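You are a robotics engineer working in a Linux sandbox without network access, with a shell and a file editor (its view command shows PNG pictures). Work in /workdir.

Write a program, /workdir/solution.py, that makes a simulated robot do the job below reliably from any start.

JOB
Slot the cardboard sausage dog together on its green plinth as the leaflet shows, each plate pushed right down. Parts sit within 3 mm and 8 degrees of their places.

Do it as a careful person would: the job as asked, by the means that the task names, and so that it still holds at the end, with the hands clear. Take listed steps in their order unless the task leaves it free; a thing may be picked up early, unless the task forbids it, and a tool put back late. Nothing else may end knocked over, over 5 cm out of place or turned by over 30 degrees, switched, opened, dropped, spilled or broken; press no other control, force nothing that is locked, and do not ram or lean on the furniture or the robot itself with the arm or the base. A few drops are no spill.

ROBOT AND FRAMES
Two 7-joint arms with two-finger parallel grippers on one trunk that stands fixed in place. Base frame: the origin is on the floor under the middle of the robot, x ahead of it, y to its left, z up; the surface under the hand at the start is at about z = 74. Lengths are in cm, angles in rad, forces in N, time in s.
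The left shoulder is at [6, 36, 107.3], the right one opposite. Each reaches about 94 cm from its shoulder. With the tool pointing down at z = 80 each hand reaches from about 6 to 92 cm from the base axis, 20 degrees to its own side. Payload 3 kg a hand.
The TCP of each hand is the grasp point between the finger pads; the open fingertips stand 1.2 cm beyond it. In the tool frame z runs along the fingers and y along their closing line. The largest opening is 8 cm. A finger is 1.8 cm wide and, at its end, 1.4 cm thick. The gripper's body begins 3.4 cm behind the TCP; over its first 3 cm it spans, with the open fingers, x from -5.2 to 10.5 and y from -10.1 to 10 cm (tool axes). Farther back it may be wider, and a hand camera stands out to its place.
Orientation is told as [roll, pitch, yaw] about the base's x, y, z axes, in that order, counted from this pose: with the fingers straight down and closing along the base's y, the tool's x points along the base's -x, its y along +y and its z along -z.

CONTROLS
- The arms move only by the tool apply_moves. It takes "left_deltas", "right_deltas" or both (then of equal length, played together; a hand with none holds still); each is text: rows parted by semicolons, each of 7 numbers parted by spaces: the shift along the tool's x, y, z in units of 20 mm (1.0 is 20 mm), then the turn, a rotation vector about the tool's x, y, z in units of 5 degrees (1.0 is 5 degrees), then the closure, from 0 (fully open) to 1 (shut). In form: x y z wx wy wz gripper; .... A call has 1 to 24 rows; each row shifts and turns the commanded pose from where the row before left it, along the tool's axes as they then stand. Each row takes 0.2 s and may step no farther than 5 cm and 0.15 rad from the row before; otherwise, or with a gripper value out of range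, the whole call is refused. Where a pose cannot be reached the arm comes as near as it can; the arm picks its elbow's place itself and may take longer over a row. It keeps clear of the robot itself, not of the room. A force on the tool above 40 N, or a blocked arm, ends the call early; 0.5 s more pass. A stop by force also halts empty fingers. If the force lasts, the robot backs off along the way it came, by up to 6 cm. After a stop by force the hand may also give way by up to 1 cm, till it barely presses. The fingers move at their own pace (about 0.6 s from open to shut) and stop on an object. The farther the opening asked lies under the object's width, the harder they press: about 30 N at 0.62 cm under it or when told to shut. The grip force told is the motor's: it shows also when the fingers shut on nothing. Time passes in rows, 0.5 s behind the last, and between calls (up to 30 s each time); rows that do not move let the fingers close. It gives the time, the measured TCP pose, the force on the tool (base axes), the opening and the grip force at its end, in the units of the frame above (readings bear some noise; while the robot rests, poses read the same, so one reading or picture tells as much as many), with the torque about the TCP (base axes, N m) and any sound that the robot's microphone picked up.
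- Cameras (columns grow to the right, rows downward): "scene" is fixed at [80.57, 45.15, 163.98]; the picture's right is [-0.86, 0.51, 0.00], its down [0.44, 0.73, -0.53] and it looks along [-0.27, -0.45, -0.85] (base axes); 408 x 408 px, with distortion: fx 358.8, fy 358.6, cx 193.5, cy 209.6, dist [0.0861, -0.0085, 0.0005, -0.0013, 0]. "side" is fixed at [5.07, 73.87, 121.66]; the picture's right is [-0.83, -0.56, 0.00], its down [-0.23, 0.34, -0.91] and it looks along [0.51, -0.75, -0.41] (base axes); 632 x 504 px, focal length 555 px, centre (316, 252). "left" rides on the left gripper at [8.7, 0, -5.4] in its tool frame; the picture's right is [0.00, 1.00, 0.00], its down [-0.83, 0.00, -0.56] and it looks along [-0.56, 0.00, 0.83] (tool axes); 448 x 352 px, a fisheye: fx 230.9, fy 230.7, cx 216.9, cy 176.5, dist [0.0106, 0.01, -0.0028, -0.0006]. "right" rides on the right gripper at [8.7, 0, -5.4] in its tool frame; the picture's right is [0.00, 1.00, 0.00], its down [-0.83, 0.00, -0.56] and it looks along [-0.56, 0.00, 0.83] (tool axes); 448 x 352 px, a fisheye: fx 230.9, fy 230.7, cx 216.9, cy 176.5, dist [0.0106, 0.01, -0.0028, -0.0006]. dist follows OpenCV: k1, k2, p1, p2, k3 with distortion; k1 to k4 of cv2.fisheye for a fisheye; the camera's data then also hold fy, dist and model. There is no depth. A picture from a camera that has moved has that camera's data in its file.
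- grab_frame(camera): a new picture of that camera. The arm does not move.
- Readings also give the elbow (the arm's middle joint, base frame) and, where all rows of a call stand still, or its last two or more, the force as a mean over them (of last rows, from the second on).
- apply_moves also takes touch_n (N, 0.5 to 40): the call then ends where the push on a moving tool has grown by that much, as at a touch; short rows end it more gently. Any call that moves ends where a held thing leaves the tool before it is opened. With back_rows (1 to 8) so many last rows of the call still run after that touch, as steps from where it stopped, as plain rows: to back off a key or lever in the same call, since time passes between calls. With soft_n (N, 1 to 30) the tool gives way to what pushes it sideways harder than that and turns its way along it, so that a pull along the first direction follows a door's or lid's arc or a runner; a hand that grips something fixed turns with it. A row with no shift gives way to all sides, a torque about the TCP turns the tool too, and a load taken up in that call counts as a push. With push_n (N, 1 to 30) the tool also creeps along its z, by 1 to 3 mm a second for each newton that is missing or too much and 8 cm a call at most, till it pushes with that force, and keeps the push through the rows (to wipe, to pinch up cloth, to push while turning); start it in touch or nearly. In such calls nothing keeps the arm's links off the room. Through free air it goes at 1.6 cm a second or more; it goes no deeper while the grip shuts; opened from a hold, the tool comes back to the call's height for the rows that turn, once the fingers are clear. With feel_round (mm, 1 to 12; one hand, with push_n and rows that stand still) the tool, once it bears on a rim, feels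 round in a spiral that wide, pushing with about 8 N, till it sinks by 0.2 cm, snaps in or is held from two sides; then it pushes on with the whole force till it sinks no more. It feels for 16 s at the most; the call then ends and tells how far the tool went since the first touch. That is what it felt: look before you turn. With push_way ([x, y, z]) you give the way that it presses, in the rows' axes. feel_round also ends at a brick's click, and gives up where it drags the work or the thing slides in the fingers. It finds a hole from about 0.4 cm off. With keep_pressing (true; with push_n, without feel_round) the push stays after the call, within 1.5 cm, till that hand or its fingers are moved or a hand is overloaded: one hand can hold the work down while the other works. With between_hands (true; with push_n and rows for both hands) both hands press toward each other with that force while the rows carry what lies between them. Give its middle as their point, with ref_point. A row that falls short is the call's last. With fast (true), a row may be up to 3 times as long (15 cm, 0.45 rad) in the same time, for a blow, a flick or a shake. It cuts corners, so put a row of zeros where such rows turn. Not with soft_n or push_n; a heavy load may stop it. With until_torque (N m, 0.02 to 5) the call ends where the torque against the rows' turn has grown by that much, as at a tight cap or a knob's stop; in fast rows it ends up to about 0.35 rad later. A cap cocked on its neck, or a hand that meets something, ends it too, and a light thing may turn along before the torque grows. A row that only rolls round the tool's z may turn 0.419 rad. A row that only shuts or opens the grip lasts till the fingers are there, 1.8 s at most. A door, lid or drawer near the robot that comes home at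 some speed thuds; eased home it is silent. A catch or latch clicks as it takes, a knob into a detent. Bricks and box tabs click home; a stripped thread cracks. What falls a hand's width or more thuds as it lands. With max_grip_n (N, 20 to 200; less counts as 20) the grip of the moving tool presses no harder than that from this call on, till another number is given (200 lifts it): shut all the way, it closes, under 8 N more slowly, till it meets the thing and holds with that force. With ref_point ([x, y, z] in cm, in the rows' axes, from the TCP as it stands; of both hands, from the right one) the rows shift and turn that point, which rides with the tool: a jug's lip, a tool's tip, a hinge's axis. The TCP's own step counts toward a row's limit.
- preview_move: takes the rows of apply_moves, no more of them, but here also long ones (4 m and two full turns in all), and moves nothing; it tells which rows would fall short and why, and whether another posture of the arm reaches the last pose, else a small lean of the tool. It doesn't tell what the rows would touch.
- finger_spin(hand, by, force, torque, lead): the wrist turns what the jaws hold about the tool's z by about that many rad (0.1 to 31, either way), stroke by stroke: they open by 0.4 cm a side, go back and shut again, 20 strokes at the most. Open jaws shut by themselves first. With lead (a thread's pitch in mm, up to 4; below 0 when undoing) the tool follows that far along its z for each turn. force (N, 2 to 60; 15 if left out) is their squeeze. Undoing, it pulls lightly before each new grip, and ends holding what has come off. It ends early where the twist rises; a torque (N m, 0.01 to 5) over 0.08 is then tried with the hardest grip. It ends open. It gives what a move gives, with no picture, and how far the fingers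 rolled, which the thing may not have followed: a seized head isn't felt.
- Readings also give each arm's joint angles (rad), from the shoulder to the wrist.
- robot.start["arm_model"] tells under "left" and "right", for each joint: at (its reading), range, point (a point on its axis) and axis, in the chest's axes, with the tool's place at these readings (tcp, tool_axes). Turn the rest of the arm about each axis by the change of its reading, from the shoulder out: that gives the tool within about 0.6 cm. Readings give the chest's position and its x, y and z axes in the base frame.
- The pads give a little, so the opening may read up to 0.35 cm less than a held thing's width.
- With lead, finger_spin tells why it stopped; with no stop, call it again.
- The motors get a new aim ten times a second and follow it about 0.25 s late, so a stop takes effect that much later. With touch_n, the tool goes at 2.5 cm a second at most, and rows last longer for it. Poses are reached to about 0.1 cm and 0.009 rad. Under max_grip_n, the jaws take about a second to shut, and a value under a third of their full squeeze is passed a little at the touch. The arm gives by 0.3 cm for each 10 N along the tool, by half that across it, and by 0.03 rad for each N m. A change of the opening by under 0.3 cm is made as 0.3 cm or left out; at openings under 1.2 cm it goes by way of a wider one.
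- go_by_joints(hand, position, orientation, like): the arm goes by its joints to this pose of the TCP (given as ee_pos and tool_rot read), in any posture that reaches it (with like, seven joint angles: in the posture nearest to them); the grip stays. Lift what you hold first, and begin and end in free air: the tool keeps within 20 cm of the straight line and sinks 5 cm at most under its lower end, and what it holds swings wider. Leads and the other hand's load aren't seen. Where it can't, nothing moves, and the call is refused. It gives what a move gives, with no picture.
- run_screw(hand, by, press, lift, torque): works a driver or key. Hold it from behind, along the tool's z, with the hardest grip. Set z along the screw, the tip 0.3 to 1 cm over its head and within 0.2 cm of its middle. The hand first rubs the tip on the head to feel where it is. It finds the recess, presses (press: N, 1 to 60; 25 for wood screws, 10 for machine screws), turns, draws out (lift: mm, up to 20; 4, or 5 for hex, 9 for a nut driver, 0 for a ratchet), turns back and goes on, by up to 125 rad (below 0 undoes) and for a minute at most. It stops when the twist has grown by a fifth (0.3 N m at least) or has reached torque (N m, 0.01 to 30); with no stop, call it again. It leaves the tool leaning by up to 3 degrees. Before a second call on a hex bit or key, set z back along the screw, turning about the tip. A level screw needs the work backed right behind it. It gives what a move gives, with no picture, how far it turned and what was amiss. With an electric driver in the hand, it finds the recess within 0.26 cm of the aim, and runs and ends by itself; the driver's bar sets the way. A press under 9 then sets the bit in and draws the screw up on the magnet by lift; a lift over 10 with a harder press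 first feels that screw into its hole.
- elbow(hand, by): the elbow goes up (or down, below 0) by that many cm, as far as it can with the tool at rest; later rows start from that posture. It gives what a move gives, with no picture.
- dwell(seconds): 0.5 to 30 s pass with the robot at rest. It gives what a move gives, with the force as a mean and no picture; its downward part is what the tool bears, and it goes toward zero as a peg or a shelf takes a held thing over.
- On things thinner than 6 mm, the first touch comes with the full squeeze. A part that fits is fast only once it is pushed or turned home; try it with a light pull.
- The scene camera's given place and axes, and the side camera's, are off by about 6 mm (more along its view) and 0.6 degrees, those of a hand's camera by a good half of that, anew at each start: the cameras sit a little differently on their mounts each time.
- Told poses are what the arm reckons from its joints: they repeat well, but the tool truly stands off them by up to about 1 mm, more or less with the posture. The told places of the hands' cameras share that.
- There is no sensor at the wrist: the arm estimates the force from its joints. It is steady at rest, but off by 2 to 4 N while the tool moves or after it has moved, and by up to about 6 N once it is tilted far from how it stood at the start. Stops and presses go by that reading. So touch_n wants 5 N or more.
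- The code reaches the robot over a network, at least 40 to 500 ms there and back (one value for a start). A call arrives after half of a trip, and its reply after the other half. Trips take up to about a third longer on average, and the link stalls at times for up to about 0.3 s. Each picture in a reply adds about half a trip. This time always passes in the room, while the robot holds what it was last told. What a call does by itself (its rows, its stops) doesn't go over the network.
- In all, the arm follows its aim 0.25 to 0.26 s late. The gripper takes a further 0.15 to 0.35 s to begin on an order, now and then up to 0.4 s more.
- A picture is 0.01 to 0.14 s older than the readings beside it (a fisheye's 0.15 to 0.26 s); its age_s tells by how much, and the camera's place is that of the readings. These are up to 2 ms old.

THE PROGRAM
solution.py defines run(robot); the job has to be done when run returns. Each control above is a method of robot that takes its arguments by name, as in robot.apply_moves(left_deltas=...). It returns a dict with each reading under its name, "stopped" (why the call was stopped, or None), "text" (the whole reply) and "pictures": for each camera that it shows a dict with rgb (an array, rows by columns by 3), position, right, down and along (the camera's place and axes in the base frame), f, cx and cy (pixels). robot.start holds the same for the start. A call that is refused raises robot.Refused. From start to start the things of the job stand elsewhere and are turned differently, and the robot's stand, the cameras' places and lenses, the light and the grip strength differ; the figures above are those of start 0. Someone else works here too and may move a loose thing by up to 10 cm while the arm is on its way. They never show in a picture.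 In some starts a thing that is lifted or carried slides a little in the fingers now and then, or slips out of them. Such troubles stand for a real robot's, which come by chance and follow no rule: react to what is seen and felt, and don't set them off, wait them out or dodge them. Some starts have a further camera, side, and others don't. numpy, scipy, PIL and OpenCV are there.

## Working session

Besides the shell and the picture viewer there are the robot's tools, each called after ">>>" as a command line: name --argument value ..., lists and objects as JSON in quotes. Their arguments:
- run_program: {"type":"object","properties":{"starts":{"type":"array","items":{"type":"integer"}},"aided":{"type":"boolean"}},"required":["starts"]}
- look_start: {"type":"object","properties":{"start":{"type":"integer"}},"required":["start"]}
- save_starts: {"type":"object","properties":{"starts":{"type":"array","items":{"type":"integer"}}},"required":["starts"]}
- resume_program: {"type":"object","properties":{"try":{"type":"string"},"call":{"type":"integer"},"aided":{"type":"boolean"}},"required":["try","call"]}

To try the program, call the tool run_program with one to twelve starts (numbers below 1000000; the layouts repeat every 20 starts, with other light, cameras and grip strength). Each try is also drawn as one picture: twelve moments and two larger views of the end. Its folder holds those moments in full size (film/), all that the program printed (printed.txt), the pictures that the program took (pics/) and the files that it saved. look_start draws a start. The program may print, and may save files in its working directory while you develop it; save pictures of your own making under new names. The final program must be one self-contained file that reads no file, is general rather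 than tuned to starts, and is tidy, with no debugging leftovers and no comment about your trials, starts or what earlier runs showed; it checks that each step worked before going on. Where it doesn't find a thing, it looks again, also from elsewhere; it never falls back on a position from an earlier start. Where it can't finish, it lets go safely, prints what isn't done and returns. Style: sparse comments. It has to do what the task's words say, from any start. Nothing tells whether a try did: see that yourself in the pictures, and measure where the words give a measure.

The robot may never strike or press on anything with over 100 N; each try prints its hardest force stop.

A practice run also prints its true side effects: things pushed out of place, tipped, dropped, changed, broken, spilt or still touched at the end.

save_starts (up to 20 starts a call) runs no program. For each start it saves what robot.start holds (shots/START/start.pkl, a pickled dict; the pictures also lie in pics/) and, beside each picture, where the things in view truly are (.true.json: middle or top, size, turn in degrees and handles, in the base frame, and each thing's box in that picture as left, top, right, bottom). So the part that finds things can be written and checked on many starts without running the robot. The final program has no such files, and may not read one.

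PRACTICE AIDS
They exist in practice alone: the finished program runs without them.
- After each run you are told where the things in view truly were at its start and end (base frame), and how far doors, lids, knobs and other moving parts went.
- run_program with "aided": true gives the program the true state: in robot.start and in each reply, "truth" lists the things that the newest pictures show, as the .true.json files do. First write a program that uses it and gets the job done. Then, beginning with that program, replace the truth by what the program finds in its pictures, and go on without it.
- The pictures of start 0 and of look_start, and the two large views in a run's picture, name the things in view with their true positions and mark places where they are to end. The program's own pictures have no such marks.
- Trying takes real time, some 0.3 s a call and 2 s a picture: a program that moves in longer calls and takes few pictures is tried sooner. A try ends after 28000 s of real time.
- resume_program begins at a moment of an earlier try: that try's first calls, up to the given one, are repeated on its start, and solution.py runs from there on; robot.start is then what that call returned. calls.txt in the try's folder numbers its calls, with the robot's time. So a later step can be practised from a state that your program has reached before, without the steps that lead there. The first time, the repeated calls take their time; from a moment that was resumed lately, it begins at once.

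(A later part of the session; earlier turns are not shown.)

```bash
cd /workdir && ls && wc -l src/*.py dev/*.py && cat src/a_shapes.py src/d_arm.py
```

```text
dev
pics
runs
shots
solution.py
src
start0
v.png
v2.png
   240 src/a_shapes.py
   177 src/b_vision.py
   136 src/c_find.py
   104 src/d_arm.py
   429 src/e_job.py
    34 dev/base0.py
    42 dev/cal0.py
    47 dev/cal1.py
    47 dev/cam.py
    29 dev/col.py
    25 dev/g1.py
    88 dev/geo0.py
    63 dev/harness.py
  1086 dev/lib.py
    26 dev/o1.py
    28 dev/o2.py
    37 dev/off.py
    26 dev/t_a.py
    28 dev/t_b.py
    26 dev/t_c.py
    41 dev/t_d.py
    30 dev/t_e.py
    26 dev/t_f.py
    12 dev/t_full.py
    19 dev/t_survey.py
     7 dev/tr.py
    38 dev/vis0.py
  2891 total
"""Slots the cardboard sausage dog together on its plinth. Lengths in cm, angles in rad."""
from itertools import combinations, product

import cv2
import numpy as np
from scipy.ndimage import gaussian_filter1d
from scipy.optimize import least_squares
from scipy.spatial.transform import Rotation

UP = np.array([0.0, 0.0, 1.0])
THICK = 0.4
SLOT = 0.46
TIP = 1.25


class Trouble(Exception):
    """A step that could not be done."""


class Dropped(Trouble):
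    """The plate is not where it was held or put."""


# ---------------------------------------------------------------- poses

def pose(p=(0, 0, 0), turn=(0, 0, 0)):
    T = np.eye(4)
    T[:3, :3] = Rotation.from_rotvec(turn).as_matrix()
    T[:3, 3] = p
    return T


def inv(T):
    return np.linalg.inv(T)


def carry(T, P):
    return np.asarray(P, float) @ T[:3, :3].T + T[:3, 3]


def turn_of(T):
    return Rotation.from_matrix(T[:3, :3]).as_rotvec()


def yaw_of(T):
    return np.arctan2(T[1, 0], T[0, 0])


def raised(T, dz):
    return pose(dz * UP) @ T


def flat(p, yaw):
    return pose(p, yaw * UP)


def upright(p, yaw):
    """A standing plate: x along its width, y up, z through it, origin in the middle of its foot."""
    return flat(p, yaw) @ pose(turn=(np.pi / 2, 0, 0))


def tool_down(p, yaw):
    return flat(p, yaw) @ np.diag([-1.0, 1.0, -1.0, 1.0])


def levelled(T):
    return upright(T[:3, 3], yaw_of(T))


def shifted(T, d):
    return pose(d) @ T


def turned(T, yaw):
    return flat(T[:3, 3], yaw) @ pose(-T[:3, 3]) @ T


def wrap(a):
    return (a + np.pi) % (2 * np.pi) - np.pi


# ---------------------------------------------------------------- the kit

# log(R/G), log(B/G) and log brightness against the blue mat, and their spreads
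COLOURS = {
    'plinth': ((-0.15, -0.67, -0.2), (0.13, 0.22, 0.7)),
    'wood': ((0.37, -0.47, 0.2), (0.13, 0.22, 0.6)),
    'brown': ((0.66, -0.8, -0.7), (0.14, 0.25, 0.55)),
    'red': ((1.35, -0.42, -0.85), (0.3, 0.25, 0.6)),
    'yellow': ((0.4, -1.75, -0.45), (0.16, 0.5, 0.6)),
    'blue': ((-0.25, 0.38, -0.7), (0.16, 0.15, 0.5)),
    'green': ((-0.42, -0.85, -0.9), (0.18, 0.28, 0.55)),
    'dark': ((0.45, -0.42, -1.4), (0.13, 0.2, 0.42)),
    'black': ((0.26, -0.25, -1.65), (0.11, 0.18, 0.45)),
    'cream': ((0.31, -0.45, -0.2), (0.09, 0.14, 0.5)),
}


class Plate:
    """A plate's shape: a clockwise outline and slots given as (x, y of the end, y of the mouth)."""
    RES = 0.02

    def __init__(self, name, colour, outline, slots):
        self.name, self.colour, self.slots = name, colour, slots
        self.outline = outline = np.array(outline, float)
        self.low = outline.min(0) - 0.1
        self.height = outline[:, 1].max()
        size = ((outline.max(0) + 0.1 - self.low) / self.RES).astype(int)
        self.mask = np.zeros(size[::-1], np.uint8)
        cv2.fillPoly(self.mask, [self.cell(outline)], 1)
        for x, end, mouth in slots:
            far = mouth + 3 * np.sign(mouth - end)
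            a, b = self.cell([(x - SLOT / 2, end), (x + SLOT / 2, far)]).tolist()
            cv2.rectangle(self.mask, a, b, 0, -1)
        ring = np.vstack([outline, outline[:1]])
        arc = np.r_[0, np.cumsum(np.linalg.norm(np.diff(ring, axis=0), axis=1))]
        at = np.arange(0, arc[-1], 0.15)
        self.rim = np.c_[np.interp(at, arc, ring[:, 0]), np.interp(at, arc, ring[:, 1])]
        along = np.roll(self.rim, -1, 0) - np.roll(self.rim, 1, 0)
        self.rim_normal = np.c_[-along[:, 1], along[:, 0]] / np.linalg.norm(along, axis=1)[:, None]
        self.plain = np.ones(len(at), bool)
        points, normals = [], []
        for x, end, mouth in slots:
            way = np.sign(mouth - end)
            self.plain &= (abs(self.rim[:, 0] - x) > 0.42) | ((self.rim[:, 1] - end) * way < 0)
            for y in np.arange(0.25, abs(mouth - end) - 0.4, 0.15):
                points += [(x + side * SLOT / 2, end + way * y) for side in (1, -1)]
                normals += [(-1, 0), (1, 0)]
            points += [(x - 0.04, end), (x + 0.04, end)]
            normals += [(0, way)] * 2
        self.points = np.vstack([self.rim[self.plain], points])
        self.normals = np.vstack([self.rim_normal[self.plain], normals])

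    def cell(self, P):
        return np.round((np.asarray(P) - self.low) / self.RES).astype(np.int32)

    def covers(self, P):
        c = np.clip(self.cell(P), 0, np.array(self.mask.shape[::-1]) - 1)
        return self.mask[c[..., 1], c[..., 0]] > 0

    def hides(self, P, eye):
        """Which points lie behind the plate, seen from eye; all in the plate's frame."""
        d = eye - P
        span = np.linalg.norm(d, axis=1)
        dz = np.where(abs(d[:, 2]) < 1e-6, 1e-6, d[:, 2])
        a, b = (-0.45 * THICK - P[:, 2]) / dz, (0.45 * THICK - P[:, 2]) / dz
        near, far = np.maximum(np.minimum(a, b), 0.1 / span), np.minimum(np.maximum(a, b), 1)
        t = near[:, None] + (far - near)[:, None] * np.linspace(0, 1, 12)
        return (far > near) & self.covers(P[:, None, :2] + t[..., None] * d[:, None, :2]).any(1)

    def edges(self, eye):
        """Points, tangents and outward directions of the silhouette seen from eye."""
        rim_seen = np.sum(self.normals * (eye[:2] - self.points), 1) > 0
        out = []
        for side in (1, -1):
            k = rim_seen != (side * eye[2] > THICK / 2)
            if self.colour == 'cream' and abs(eye[2]) > 3:  # only its shaded face stands out from the wood
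                k = np.full(len(k), side * eye[2] > 0)
            P, N, one = self.points[k], self.normals[k], np.ones(k.sum())
            out.append((np.c_[P, side * THICK / 2 * one], np.c_[-N[:, 1], N[:, 0], 0 * one], np.c_[N, side * one]))
        facing = np.sum(self.rim_normal * (eye[:2] - self.rim), 1) > 0
        k = (facing != np.roll(facing, 1)) & self.plain
        one = np.ones(k.sum())
        for z in (-0.09, -0.03, 0.03, 0.09):
            out.append((np.c_[self.rim[k], z * one], np.outer(one, UP), np.c_[self.rim_normal[k], 0 * one]))
        return [np.vstack(x) for x in zip(*out)]


class Board:
    """A block with grooves (x, half length, half width): x along its length, z up, origin in the middle of its top."""

    def __init__(self, name, colour, size, grooves):
        self.name, self.colour, self.size = name, colour, np.array(size)
        rows = []
        for cx, hx, hy, step, out in ((0, *self.size[:2] / 2, 0.4, 1), *((*g, 0.15, -1) for g in grooves)):
            for s in (1, -1):
                xs, ys = (np.arange(0.3 - h, h - 0.29, step) if h > 1 else (-0.1, -0.03, 0.03, 0.1) for h in (hx, hy))
                rows += [(cx + x, s * hy, 0, 1, 0, 0, 0, s * out, 0, out) for x in xs]
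                if out > 0 or 2 * hx < size[0]:
                    rows += [(cx + s * hx, y, 0, 0, 1, 0, s * out, 0, 0, out) for y in ys]
        self.rows = np.array(rows, float)

    def hides(self, P, eye):
        return np.zeros(len(P), bool)

    def edges(self, eye):
        r = self.rows
        r = r[(r[:, 9] < 0) | (np.sum(r[:, 6:9] * (eye - r[:, :3]), 1) < -0.3)]
        return r[:, :3], r[:, 3:6], r[:, 6:9]


def oval(name, colour, width, height, depth, slots=()):
    a = np.linspace(2 * np.pi, 0, 180, endpoint=False)
    x, y = (np.sign(c) * abs(c) ** 0.8 for c in (np.cos(a), np.sin(a)))
    return Plate(name, colour, np.c_[width / 2 * x, height / 2 * (1 + y)], [(0, depth, 0), *slots])


def mirrored(half):
    return [(-x, y) for x, y in half] + half[::-1]


PLINTH = Board('plinth', 'plinth', (24.83, 8.88, 1.4), [(9.6, 0.285, 2.85), (-9.6, 0.285, 2.85)])
HOLDER = Board('holder', 'wood', (17.1, 3.9, 1.75), [(0, 8.55, 0.29)])
LEG = Plate('leg plate', 'brown', mirrored([
    (0.62, 3.0), (0.88, 2.4), (1.07, 1.5), (1.1, 0), (2.8, 0), (2.8, 5.8), (2.75, 6.65), (2.52, 7.5),
    (1.98, 8.18), (1.28, 8.6), (0.48, 8.78)]), [(0, 5.8, 8.8)])
BODY = Plate('body plate', 'brown', [
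    (-21.73, 6.18), (-21.53, 6.68), (-21.07, 6.9), (-20.46, 7.02), (-19.14, 7.18), (-18.32, 7.31),
    (-17.66, 7.62), (-17.3, 8.15), (-16.45, 8.8), (-15.54, 9.13), (-14.88, 9.17), (-14.14, 9.0), (-13.25, 8.41),
    (-12.67, 7.58), (-12.02, 6.49), (-11.14, 5.38), (-10.4, 4.85), (-9.56, 4.34), (-8.36, 4.18), (9.35, 4.18),
    (10.85, 4.04), (11.85, 3.89), (12.67, 4.2), (13.47, 4.83), (14.22, 6.17), (14.9, 7.06), (15.38, 7.4),
    (15.4, 6.61), (14.99, 5.0), (14.4, 3.79), (13.56, 3.19), (12.41, 2.57), (11.75, 1.53), (10.88, 0.39),
    (10.16, 0), (-10.46, 0), (-11.34, 0.55), (-12.14, 1.34), (-13.12, 2.66), (-14.12, 3.67), (-15.13, 4.24),
    (-17.16, 4.62), (-19.17, 4.82), (-20.69, 5.0), (-21.35, 5.45)],
    [(-20.43, 6.12, 7.0), (-18.03, 6.02, 7.35), (-14.81, 6.54, 9.15), (-12.0, 3.93, 6.1), (-9.6, 2.0, 0),
     (9.6, 2.0, 0), *((2.4 * k, 2.2, 4.2) for k in range(-3, 4))])
RED = oval('red rib', 'red', 5.8, 6.4, 3.25)
YELLOW = oval('yellow rib', 'yellow', 5.4, 5.8, 2.95)
BLUE = oval('blue rib', 'blue', 5.0, 5.4, 2.75)
COLLAR = oval('collar', 'green', 4.4, 6.8, 3.37)
HEAD = oval('head plate', 'brown', 6.2, 5.4, 2.17, [(-2, 3.2, 4.8), (2, 3.2, 4.8)])
MUZZLE = oval('muzzle plate', 'cream', 4.2, 4.0, 1.95)
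NOSE = oval('nose plate', 'black', 3.0, 3.0, 1.25)
EAR = oval('ear plate', 'dark', 3.6, 6.4, 3.45)
KIT = {LEG: 2, BODY: 1, RED: 2, YELLOW: 3, BLUE: 2, COLLAR: 1, HEAD: 1, NOSE: 1, EAR: 2, MUZZLE: 1}


class Part:
    """A thing at a pose; below the height sunk it is hidden in a groove."""

    def __init__(self, shape, T, sunk=0.0):
        self.shape, self.T, self.sunk = shape, T, sunk

    @property
    def p(self):
        return self.T[:3, 3]

    @property
    def rim(self):
        return carry(self.T, np.pad(self.shape.rim[::3], ((0, 0), (0, 1))))


# ---------------------------------------------------------------- moving

class Arm:
    REACH = 69.5

    def __init__(self, robot, side):
        self.robot, self.side = robot, side
        self.sign = 1 if side == 'left' else -1
        self.read(robot.start)
        self.camera = Camera(robot.start['pictures'][side], self.T)
        self.aim = self.T
        self.closure = float(np.clip(1 - self.opening / 8, 0, 1))
        self.shoulder = np.array(robot.start['arm_model'][side]['point'][0]) + robot.start['chest position']
        self.load = None

    def read(self, reply):
        self.T = tool_down(reply[self.side + '_ee_pos'], 0)
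        self.T[:3, :3] = Rotation.from_euler('xyz', reply[self.side + '_tool_rot']).as_matrix() @ self.T[:3, :3]
        self.opening = reply[self.side + '_gripper_width']
        self.stop = reply.get('stopped') or next((key for key in reply if 'out of reach' in key), None)
        self.force = np.array(reply[self.side + '_contact_force'])  # DBG

    @property
    def p(self):
        return self.T[:3, 3]

    def stretch(self, T):
        """How far the wrist would be from the shoulder; the arm is straight at 72."""
        d = carry(inv(T), self.shoulder) + 20.7 * UP
        return np.hypot(d[2], np.hypot(d[0], d[1]) - 8.8)

    def within_reach(self, T, stretch=67):
        """The pose, drawn in towards the shoulder as far as need be."""
        way = (self.shoulder - T[:3, 3]) * (1, 1, 0)
        while self.stretch(T) > stretch:
            T = shifted(T, way / np.linalg.norm(way))
        return T

    def steps(self, goals, stride):
        """Poses from the present aim through the goals; the wrist turns the way that its joint allows."""
        T, out = self.aim, []
        middle = -self.sign * 1.1
        for goal in goals:
            a, b = (middle + wrap(yaw_of(X) + np.pi - middle) for X in (T, goal))
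            lean = turn_of(inv(T) @ pose(turn=(a - b) * UP) @ goal)
            shift = goal[:3, 3] - T[:3, 3]
            n = int(max(np.linalg.norm(shift) / stride, (abs(b - a) + np.linalg.norm(lean)) / 0.14)) + 1
            for k in np.arange(1, n + 1) / n:
                X = pose(turn=k * (b - a) * UP) @ T @ pose(turn=k * lean)
                X[:3, 3] = T[:3, 3] + k * shift
                out.append(X)
            T = goal
        return out

    def move(self, *goals, stride=4.0, rest=0, **options):
        """Goes through the goals; tells whether it got there without a stop."""
        path = self.steps(goals, stride)
        path += [path[-1] if path else self.aim] * rest
        for i in range(0, len(path), 24):
            rows = []
            for T in path[i:i + 24]:
                d = inv(self.aim) @ T
                rows.append(' '.join(f'{v:.5f}' for v in (*d[:3, 3] / 2, *np.degrees(turn_of(d)) / 5, self.closure)))
                self.aim = T
            self.read(self.robot.apply_moves(**{self.side + '_deltas': '; '.join(rows)}, **options))
            if self.stop:
                self.aim = self.T
            if self.load and (self.opening < 0.2 or 'left the tool' in str(self.stop)):
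                part, self.load = self.load, None
                part.T = self.T @ part.held
                raise Dropped(f'the {part.shape.name} slipped out of the fingers', part)
            if self.stop:
                return False
        return True

    def go(self, *goals, **options):
        if not self.move(*goals, **options):
            raise Trouble(f'the {self.side} arm was stopped: {self.stop}')

    def settle(self, goal, point=(0, 0, 0)):
        """Brings a point of the tool to where the goal has it, against the play in the joints."""
        for _ in range(4):
            error = carry(goal, point) - carry(self.T, point)
            twist = turn_of(inv(self.T) @ goal)
            if np.linalg.norm(error[:2]) < 0.045 and abs(error[2]) < 0.12 and np.linalg.norm(twist) < 0.008:
                break
            twist *= 0.6 * (np.linalg.norm(twist) > 0.006)
            self.go(shifted(self.aim @ pose(point, twist) @ pose(-np.array(point)), 0.6 * error))
        self.aim = goal
        self.settled = (_, error, turn_of(inv(self.T) @ goal))  # DBG

    def set_opening(self, width, **options):
        self.closure = 1 - width / 8
        if width:
            self.load = None
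        self.move(rest=2, **options)

    def look(self):
        picture = self.robot.grab_frame(camera=self.side)['pictures'][self.side]
        if self.load:
            self.load.T = self.T @ self.load.held
        return View(picture, self.camera, self.T, self.opening)
```

```bash
cd /workdir && cat src/e_job.py
```

```text
# ---------------------------------------------------------------- the job

FLIP = pose(turn=(0, np.pi, 0))
# how a plate is held: the fingers' offset from its middle, and how far they reach down over it
HOLDS = {LEG: (0, 3.0), BODY: (-1.2, 2.8), RED: (0, 2.15), YELLOW: (0, 1.85), BLUE: (0, 1.65), COLLAR: (1.4, 2.6),
         HEAD: (0, 2.2), MUZZLE: (1.35, 2.0), NOSE: (1.35, 1.4), EAR: (0, 1.7)}


def grip_of(shape):
    """The tool's pose in the frame of the plate that it holds."""
    offset, depth = HOLDS[shape]
    top = 4.2 if shape is BODY else shape.height
    grip = pose((offset, top - depth + TIP, 0), (np.pi / 2, 0, 0))
    return FLIP @ grip if shape is BODY else grip


def top_of(part, aside=0.0):
    """The tool's pose with its fingertips on a standing plate."""
    return levelled(part.T) @ pose((0, part.shape.height + TIP, aside), (np.pi / 2, 0, 0))


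class Seat:
    """A plate's place on its host, and the heights above it at which the plate meets something on the way down.

    It is caught at stops[0] if it is off along its width, at stops[1] if it is off through its thickness and at
    stops[2] if both. At release the fingers have to let go; they then press on it, aside from its middle.
    """

    def __init__(self, shape, host, place, stops, release=0.0, aside=0.0):
        self.shape, self.host, self.place = shape, host, place
        self.stops, self.release, self.aside = stops, release, aside


def crossing(shape, host, slot, release, aside=0.0):
    x, end, mouth = host.slots[slot]
    depth = shape.slots[0][1]
    return Seat(shape, host, pose((x, end - depth, 0), (0, -np.pi / 2, 0)),
                (depth, mouth - end, depth + mouth - end), release, aside)


SEATS = [
    *(Seat(LEG, PLINTH, upright((x, 0, -1.0), -np.pi / 2), (1.0, 1.0, 1.0)) for x in (-9.6, 9.6)),
    Seat(BODY, PLINTH, upright((0, 0, 2.8), 0), (2.0, 3.0, 5.0)),
    *(crossing(shape, BODY, 6 + k, 1.65 if k < 2 else 1.25)
      for k, shape in enumerate((RED, YELLOW, RED, YELLOW, BLUE, YELLOW, BLUE))),
    crossing(COLLAR, BODY, 3, 0.4, -1.1),
    crossing(HEAD, BODY, 2, 1.85),
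    crossing(MUZZLE, BODY, 1, 0.4, 1.0),
    crossing(NOSE, BODY, 0, 0.35),
    crossing(EAR, HEAD, 1, 1.15),
    crossing(EAR, HEAD, 2, 1.15),
]
LAST_RIB = SEATS[9]
OVERHANGING = SEATS[10:]


class Job:
    def __init__(self, robot):
        self.arms = self.left, self.right = Arm(robot, 'left'), Arm(robot, 'right')
        self.floor, self.middle = 74.3, 0.0
        self.plinth = self.holder = None
        self.waiting, self.dog = [], {}
        self.steadied = False

    @property
    def plates(self):
        return [*self.waiting, *self.dog.values()]

    def other(self, arm):
        return self.right if arm is self.left else self.left

    def host(self, seat):
        return next(p for p in (self.plinth, self.holder, *self.dog.values()) if p and p.shape is seat.host)

    def target(self, seat):
        return self.host(seat).T @ seat.place

    # ------------------------------------------------------------ getting about

    def height_between(self, arm, a, b):
        """The tool height at which the hand and its load pass over everything between two places."""
        if not self.plates:
            return self.floor + 15
        P = np.vstack([p.rim for p in self.plates])
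        way = (b - a)[:2]
        along = np.clip((P - a)[:, :2] @ way / (way @ way + 1e-9), 0, 1)
        distance = np.linalg.norm((P - a)[:, :2] - np.outer(along, way), axis=1)
        zones = [(12.5, -2.0), (arm.opening / 2 + 3.5, TIP + 1.5)]
        if arm.load:
            Q = Part(arm.load.shape, arm.load.held).rim
            zones.append((np.hypot(Q[:, 0], Q[:, 1]).max() + 1.5, Q[:, 2].max() + 2.2))
        return max(P[distance < radius, 2].max(initial=self.floor + 1.8) + above for radius, above in zones)

    def travel(self, arm, goal, **options):
        here, there = arm.aim[:3, 3], goal[:3, 3]
        z = self.height_between(arm, here, there)
        corners = [raised(T, z - T[2, 3]) for T in (arm.aim, goal) if T[2, 3] < z - 0.05]
        if here[2] > z and there[2] < z - 0.05:
            corners = corners[-1:]
        arm.go(*corners, goal, **options)

    def view_from(self, arm, goal):
        self.travel(arm, goal, rest=1)
        return arm.look()

    def unsteady(self):
        if self.steadied:
            self.steadied = False
            T = self.right.aim
            self.right.go(raised(T, 2), tool_down(T[:3, 3] + 4 * UP, yaw_of(T) + np.pi), stride=1)

    def park(self, arm):
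        if arm is self.right:
            self.unsteady()
        spot = tool_down((50, arm.sign * 38 + 4, self.floor + 22), -arm.sign * 0.8)
        if np.linalg.norm(arm.p - spot[:3, 3]) > 1:
            self.travel(arm, spot)

    def side_of(self, p):
        """The arm on whose side of the table a place lies, or None for the middle."""
        y = p[1] - self.middle
        return None if abs(y) < 15 else self.left if y > 0 else self.right

    def make_way(self, arm, p):
        """Clears the other hand away for work at a place; the steadying hand stays if it is far enough."""
        if arm is self.right:
            self.unsteady()
        if not self.steadied or self.side_of(p) is not self.left:
            self.park(self.other(arm))

    # ------------------------------------------------------------ looking round

    def overview(self, arm, shift=0.0):
        """Views of one rack and of the holder."""
        x, y, top = self.plinth.p
        spots = ((x - 10, y + 29 * arm.sign), (x - 24, y + 29 * arm.sign), (44, y + 8 * arm.sign))
        return [self.view_from(arm, tool_down((px + shift, py - arm.sign * shift, top + 17), 0)) for px, py in spots]

    def locate_plinth(self):
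        for x, y, z in ((46, 28, 27.5), (56, 20, 27.5), (50, 16, 34)):
            views = [self.view_from(arm, tool_down((x, arm.sign * y + 4, self.floor + z), 0)) for arm in self.arms]
            plinth = find_plinth(views, self.floor + PLINTH.size[2], self.plates)
            if plinth:
                return plinth
        raise Trouble('the plinth was not found')

    def survey(self):
        self.plinth = self.locate_plinth()
        views, tops = [], []
        for arm in self.arms:
            views += self.overview(arm)
            shots = views[-1:]
            x, y, top = self.plinth.p
            for yaw, z in ((-1.57, 17), (-0.8, 14), (0.8, 14)):
                shots.append(self.view_from(arm, arm.within_reach(tool_down((x, y, top + z), yaw * arm.sign), 65)))
            arm.closure = 1
            shots.append(self.view_from(arm, tool_down((x - 6, y, top + 7), 0)))
            arm.closure = 0.75
            seen = calibrate(shots, self.plinth)
            note('cal', seen, arm.camera.mount, self.plinth.p)  # DBG
            truth(arm, self.plinth)  # DBG
            tops.append(self.plinth.p[2])
            self.park(arm)
        self.floor = np.mean(tops) - PLINTH.size[2]
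        self.take_stock(views)
        self.middle = np.mean([f(p.p[1] for p in self.waiting) for f in (min, max)])
        note(len(self.waiting), 'parts', [s.name for s, n in KIT.items() if sum(p.shape is s for p in self.waiting) < n])  # DBG

    def take_stock(self, views):
        """Adds the plates that are still unaccounted for and that the views show standing in grooves."""
        missing = {s: n - sum(p.shape is s for p in self.plates) for s, n in KIT.items()}
        survey = Survey(views, self.floor + LEVELS, {s.colour for s, n in missing.items() if n})
        for shape, count in missing.items():
            if not count:
                continue
            if shape is MUZZLE:  # it has nearly the colour of the rack
                places = vacant_places([p for p in self.waiting if p.shape is not BODY])
            else:
                yaws = np.radians(np.arange(-102, -77, 2 if shape is BODY else 6))
                places = coloured_places(survey, shape, yaws, count + 5)
            foot = self.floor + (0.6 if shape is BODY else 0.4)
            self.waiting += confirm(views, shape, places, foot, count, self.plates)

    def measure(self, view, seat, load):
        """Refines the pose of a seat's host in a view from above it."""
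        host, others = self.host(seat), [*self.plates, load]
        group = [self.plinth, *self.dog.values()] if host.shape in (PLINTH, BODY) else [host]
        before = host.T
        if isinstance(host.shape, Board):
            host.T = flat((*host.p[:2], self.floor + host.shape.size[2]), yaw_of(host.T))
            seen = fit([view], [host], (0.3, 0.3, 0.04, 0.001, 0.001, 0.03), others)
        elif host.shape is BODY:
            host.T = upright((*host.p[:2], self.floor + 4.2), yaw_of(host.T))
            seen = fit([view], [host], (0.3, 0.04, 0.3, 0.004, 0.03, 0.002), others)
        else:
            seen = fit([view], [host], (0.03, 0.02, 0.03, 0.01, 0.06, 0.015), others, frame=host.T @ pose((0, 2.2, 0)))
        for part in group:
            if part is not host:
                part.T = host.T @ inv(before) @ part.T
        note('  measure', host.shape.name, round(seen, 2), (inv(before) @ host.T)[:3, 3], turn_of(inv(before) @ host.T) * 57.3)  # DBG
        truth(None, host)  # DBG
        return seen

    # ------------------------------------------------------------ handling

    def take(self, arm, part):
        """Draws a plate out of its groove."""
        shape = part.shape
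        self.make_way(arm, part.p)
        grip = grip_of(shape)
        if shape is not BODY and part.T[1, 0] * arm.sign < 0:
            part.T = part.T @ FLIP
        arm.closure = 0.75
        x, y, _ = (part.T @ grip)[:3, 3]
        ahead, z = wrap(2 * yaw_of(part.T) + np.pi) / 2, self.floor + 11.7
        views = []
        for yaw in (0.6, -0.6):
            spot = tool_down((x - 3, y, z), ahead + arm.sign * yaw)
            views.append(self.view_from(arm, raised(spot, max(self.height_between(arm, *[spot[:3, 3]] * 2) - z, 0))))
        before = part.T  # DBG
        seen = fit(views, [part], (0.3, 0.1, 0.3, 0.015, 0.04, 0.003), self.plates, frame=part.T @ pose((0, 0.5, 0)))
        note('take', arm.side, shape.name, round(seen, 2), (inv(before) @ part.T)[:3, 3], turn_of(inv(before) @ part.T) * 57.3)  # DBG
        truth(arm, part)  # DBG
        if seen < 0.5:
            raise Dropped(f'the {shape.name} is not where it stood', part)
        goal = levelled(part.T) @ grip
        arm.go(raised(goal, arm.aim[2, 3] - goal[2, 3]))
        arm.go(raised(goal, 3), goal, stride=1.5)
        arm.settle(goal)
        arm.set_opening(0)
        if not 0.25 < arm.opening < 0.6:
            arm.set_opening(2)
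            raise Dropped(f'the fingers missed the {shape.name}', part)
        part.held = inv(grip)
        part.held[[0, 2], 3] = (inv(arm.T) @ levelled(part.T))[[0, 2], 3]
        if shape is BODY and not self.holder:
            self.holder = Part(HOLDER, flat((*part.p[:2], self.floor + HOLDER.size[2]), yaw_of(part.T)))
        self.waiting.remove(part)
        arm.load, part.sunk = part, 0
        # rocking it keeps the plate from wedging in the groove and lifting the rack
        start, swing = arm.aim, 0.005 if shape is BODY else 0.018
        arm.go(*(raised(turned(start, swing * (-1) ** k), 0.18 * k) for k in range(7) for _ in range(3)),
               raised(start, 1.5), raised(start, 2.2), raised(start, 3))

    def sink(self, arm, goal, seat, start):
        """Lowers the held plate from a height above its seat; gives the height at which it ends."""
        if arm.move(raised(goal, start), stride=0.5, touch_n=8):
            arm.settle(raised(goal, start), arm.load.held[:3, 3])
            note('    settled', arm.settled)  # DBG
            gap(arm, self.host(seat), seat)  # DBG
            arm.move(raised(goal, seat.release or -0.3), stride=0.4, touch_n=7)
        note('    sink', round(arm.p[2] - goal[2, 3], 2), 'of', seat.release, seat.stops, arm.force, arm.stop)  # DBG
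        return arm.p[2] - goal[2, 3]

    def insert(self, arm, seat):
        """Lowers the held plate into its seat; where it is caught, it is lifted a little and tried beside that."""
        part = arm.load
        entry, free = seat.stops[2], max(min(seat.stops) - 0.3, seat.release + 0.2)
        for _ in range(3):
            self.travel(arm, raised(self.target(seat) @ inv(part.held), entry + 2.2), rest=1)
            if seat in OVERHANGING:
                self.steady()
            if self.measure(arm.look(), seat, part) < 0.35:
                raise Trouble(f'the {seat.host.name} is not where it stood')
            goal = levelled(self.target(seat)) @ inv(part.held)
            height = self.sink(arm, goal, seat, entry + 0.3)
            tries = self.offsets(seat, height)
            while height > free and tries:
                trial = shifted(goal, self.target(seat)[:3, :3] @ tries.pop(0))
                arm.go(raised(arm.aim, height + 0.4 - arm.aim[2, 3] + goal[2, 3]), stride=0.5)
                reached = self.sink(arm, trial, seat, height + 0.4)
                if reached < height - 0.4:
                    goal, height, tries = trial, reached, self.offsets(seat, reached)
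            if height <= free:
                return
            arm.go(raised(arm.aim, entry + 2.2 - height), stride=0.5)
        raise Trouble(f'the {part.shape.name} does not go into its slot')

    @staticmethod
    def offsets(seat, height):
        ways = [way for way, stop in zip(((1, 0, 0), (0, 0, 1)), seat.stops) if abs(height - stop) < 0.3]
        ways = ways or [(0, 0, 1), (1, 0, 0)]
        return [step * np.array(way) for size in (0.12, 0.24) for way in ways for step in (size, -size)]

    def let_go(self, arm, seat):
        part = arm.load
        if not seat.release:
            arm.go(raised(arm.aim, arm.p[2] - arm.aim[2, 3]))
        arm.set_opening(0.95)
        part.T = self.target(seat)
        arm.go(raised(arm.aim, HOLDS[part.shape][1] + 0.8), stride=0.7)
        return part

    def press(self, arm, top):
        """Bears down with the shut fingers where they should meet a plate; gives how far above that they stay."""
        arm.closure = 1
        arm.go(raised(top, 1.2), rest=2)
        arm.move(*(raised(top, z) for z in (0.5, 0.2, -0.1, -0.4)), stride=0.5, touch_n=12)
        note('  press', round(arm.p[2] - top[2, 3], 2), arm.force, arm.stop)  # DBG
        return arm.p[2] - top[2, 3]

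    def steady(self):
        """The right hand bears on the last rib, so that work on the overhanging head does not tip the dog."""
        if self.steadied:
            return
        if not self.left.load:
            self.park(self.left)
        top = turned(top_of(self.dog[LAST_RIB]), 0.87)
        self.right.closure = 1
        self.travel(self.right, raised(top, 3.5))
        self.press(self.right, top @ pose((0, 0, TIP), (0, -0.38, 0)) @ pose((-0.9, 0, -TIP)))
        self.steadied = True

    def gap_to_racks(self, T):
        """How far the dog on a plinth at T stays from the middle of any plate that has to be taken beside it."""
        spine = carry(T, [(x, 0, 0) for x in np.linspace(-21.7, 15.4, 40)])
        gaps = [9]
        for part in self.waiting:
            if part.shape not in (LEG, BODY):
                Q = carry(inv(part.T), spine)
                gaps += list(Q[abs(Q[:, 2]) < 11.5, 0] * np.sign(carry(inv(part.T), T[:3, 3])[0]))
        return min(gaps)

    def make_room(self, arm, seat):
        """Slides the plinth by the leg in it, by little, if the dog would stand in the way of the hands."""
        def cost(T, shift, yaw):
            strain = max(a.stretch(T @ s.place @ grip_of(s.shape)) for a, s in zip(self.arms, SEATS))
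            return 20 * max(5.7 - self.gap_to_racks(T), 0) + 20 * max(strain - 67, 0) + abs(shift) + 20 * abs(yaw)

        before = self.plinth.T
        options = [(turned(shifted(before, (0, shift, 0)), yaw), shift, yaw)
                   for shift, yaw in product(np.arange(-4.25, 4.3, 0.25), np.radians(np.arange(-24, 25, 4)))]
        best, shift, yaw = min(options, key=lambda option: cost(*option))
        note('room', round(self.gap_to_racks(before), 2), shift, np.degrees(yaw), round(self.gap_to_racks(best), 2))  # DBG
        if self.gap_to_racks(before) > 5.4:
            return
        start = raised(arm.aim, arm.p[2] - arm.aim[2, 3] + 0.15)
        end = best @ inv(before) @ start
        arm.go(start, *(turned(shifted(start, k * (end - start)[:3, 3]), k * yaw) for k in np.linspace(0.1, 1, 10)),
               stride=0.6)
        self.plinth.T = best
        arm.go(*(raised(turned(end, 0.018 * (-1) ** k), 0.2 * k) for k in range(5) for _ in range(3)),
               raised(end, 1.5), raised(end, 3))
        self.insert(arm, seat)

    def relay(self, arm):
        """Stands the held plate in the empty holder, where either hand can take it."""
        yaw = 0 if arm is self.right else np.pi
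        seats = [Seat(arm.load.shape, HOLDER, upright((x, 0, -1.15), yaw), (1.15,) * 3) for x in (-4, 0, 4)]
        dog = np.vstack([p.rim for p in self.dog.values()])

        def room(seat):
            T = self.target(seat)
            strain = max(a.stretch(T @ grip_of(seat.shape)) for a in self.arms)
            return min(np.linalg.norm((dog - T[:3, 3])[:, :2], axis=1).min(), 12) - max(strain - 64, 0)

        seat = max(seats, key=room)
        self.insert(arm, seat)
        part = self.let_go(arm, seat)
        part.sunk = 1.3
        self.waiting.append(part)

    def fetch(self, seat):
        """Gives the arm that holds a plate for the seat."""
        goal = raised(self.target(seat) @ grip_of(seat.shape), 4)
        able = [self.left] if seat in OVERHANGING or seat.shape is BODY else self.arms
        able = [arm for arm in able if arm.stretch(goal) < Arm.REACH]
        parts = [p for p in self.waiting if p.shape is seat.shape]
        if not able or not parts:
            raise Trouble(f'no {seat.shape.name} was found' if able else 'the dog is out of reach')
        near = min(able, key=lambda a: a.stretch(goal))
        part = max(parts, key=lambda p: near.sign * p.p[1])
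        arm = self.side_of(part.p) or near
        if arm not in able:
            self.take(arm, part)
            self.relay(arm)
            arm = near
        if seat in OVERHANGING and self.side_of(part.p):
            self.steady()
        self.take(arm, part)
        return arm

    def fill(self, seat):
        arm = self.fetch(seat)
        self.insert(arm, seat)
        if not self.dog:
            self.make_room(arm, seat)
        part = self.dog[seat] = self.let_go(arm, seat)
        if seat.release:
            height = self.press(arm, top_of(part, seat.aside))
            arm.go(raised(arm.aim, 2), stride=1)
            if not -0.25 < height < 0.25:
                note('BAD HEIGHT')  # DBG
        truth(arm, part, '  final')  # DBG

    def inspect(self):
        body, arm = self.dog[SEATS[2]], self.left
        arm.closure = 0
        spots = [tool_down(carry(body.T, (x, 13, 2)), yaw_of(body.T) + np.pi / 2 + yaw)
                 for x, yaw in ((-17, -0.9), (-12, 0.8), (-3, -0.8), (3, 0.8))]
        views = [self.view_from(arm, arm.within_reach(T)) for T in spots]
        note('inspect', fit(views, [body], (0.2, 0.1, 0.2, 0.02, 0.02, 0.005), self.plates))  # DBG
        for seat, part in self.dog.items():
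            if part is not body:
                part.T = before = self.target(seat)
                seen = fit(views, [part], (0.1, 0.2, 0.1, 0.02, 0.05, 0.02), self.plates, (3, 2, 1.5), part.T @ pose((0, 3, 0)))
                note('  ', part.shape.name, seen, (inv(before) @ part.T @ pose((0, 3, 0)))[:3, 3] - (0, 3, 0), turn_of(inv(before) @ part.T) * 57.3)  # DBG

    def views_round(self, arm, p):
        """Views of a place from several sides."""
        self.make_way(arm, p)
        arm.closure = 0
        spots = [tool_down((p[0] + dx, p[1], self.floor + 16), yaw * arm.sign)
                 for dx, yaw in ((0, -1.5), (-7, -0.3), (0, 1.2), (5, 0))]
        return [self.view_from(arm, arm.within_reach(T)) for T in spots]

    def build(self):
        if not self.waiting:
            self.survey()
            checkpoint(self)  # DBG
        for seat in SEATS:
            if seat not in self.dog:
                self.fill(seat)
                checkpoint(self)  # DBG
        self.park(self.right)
        self.inspect()
        self.park(self.left)
```

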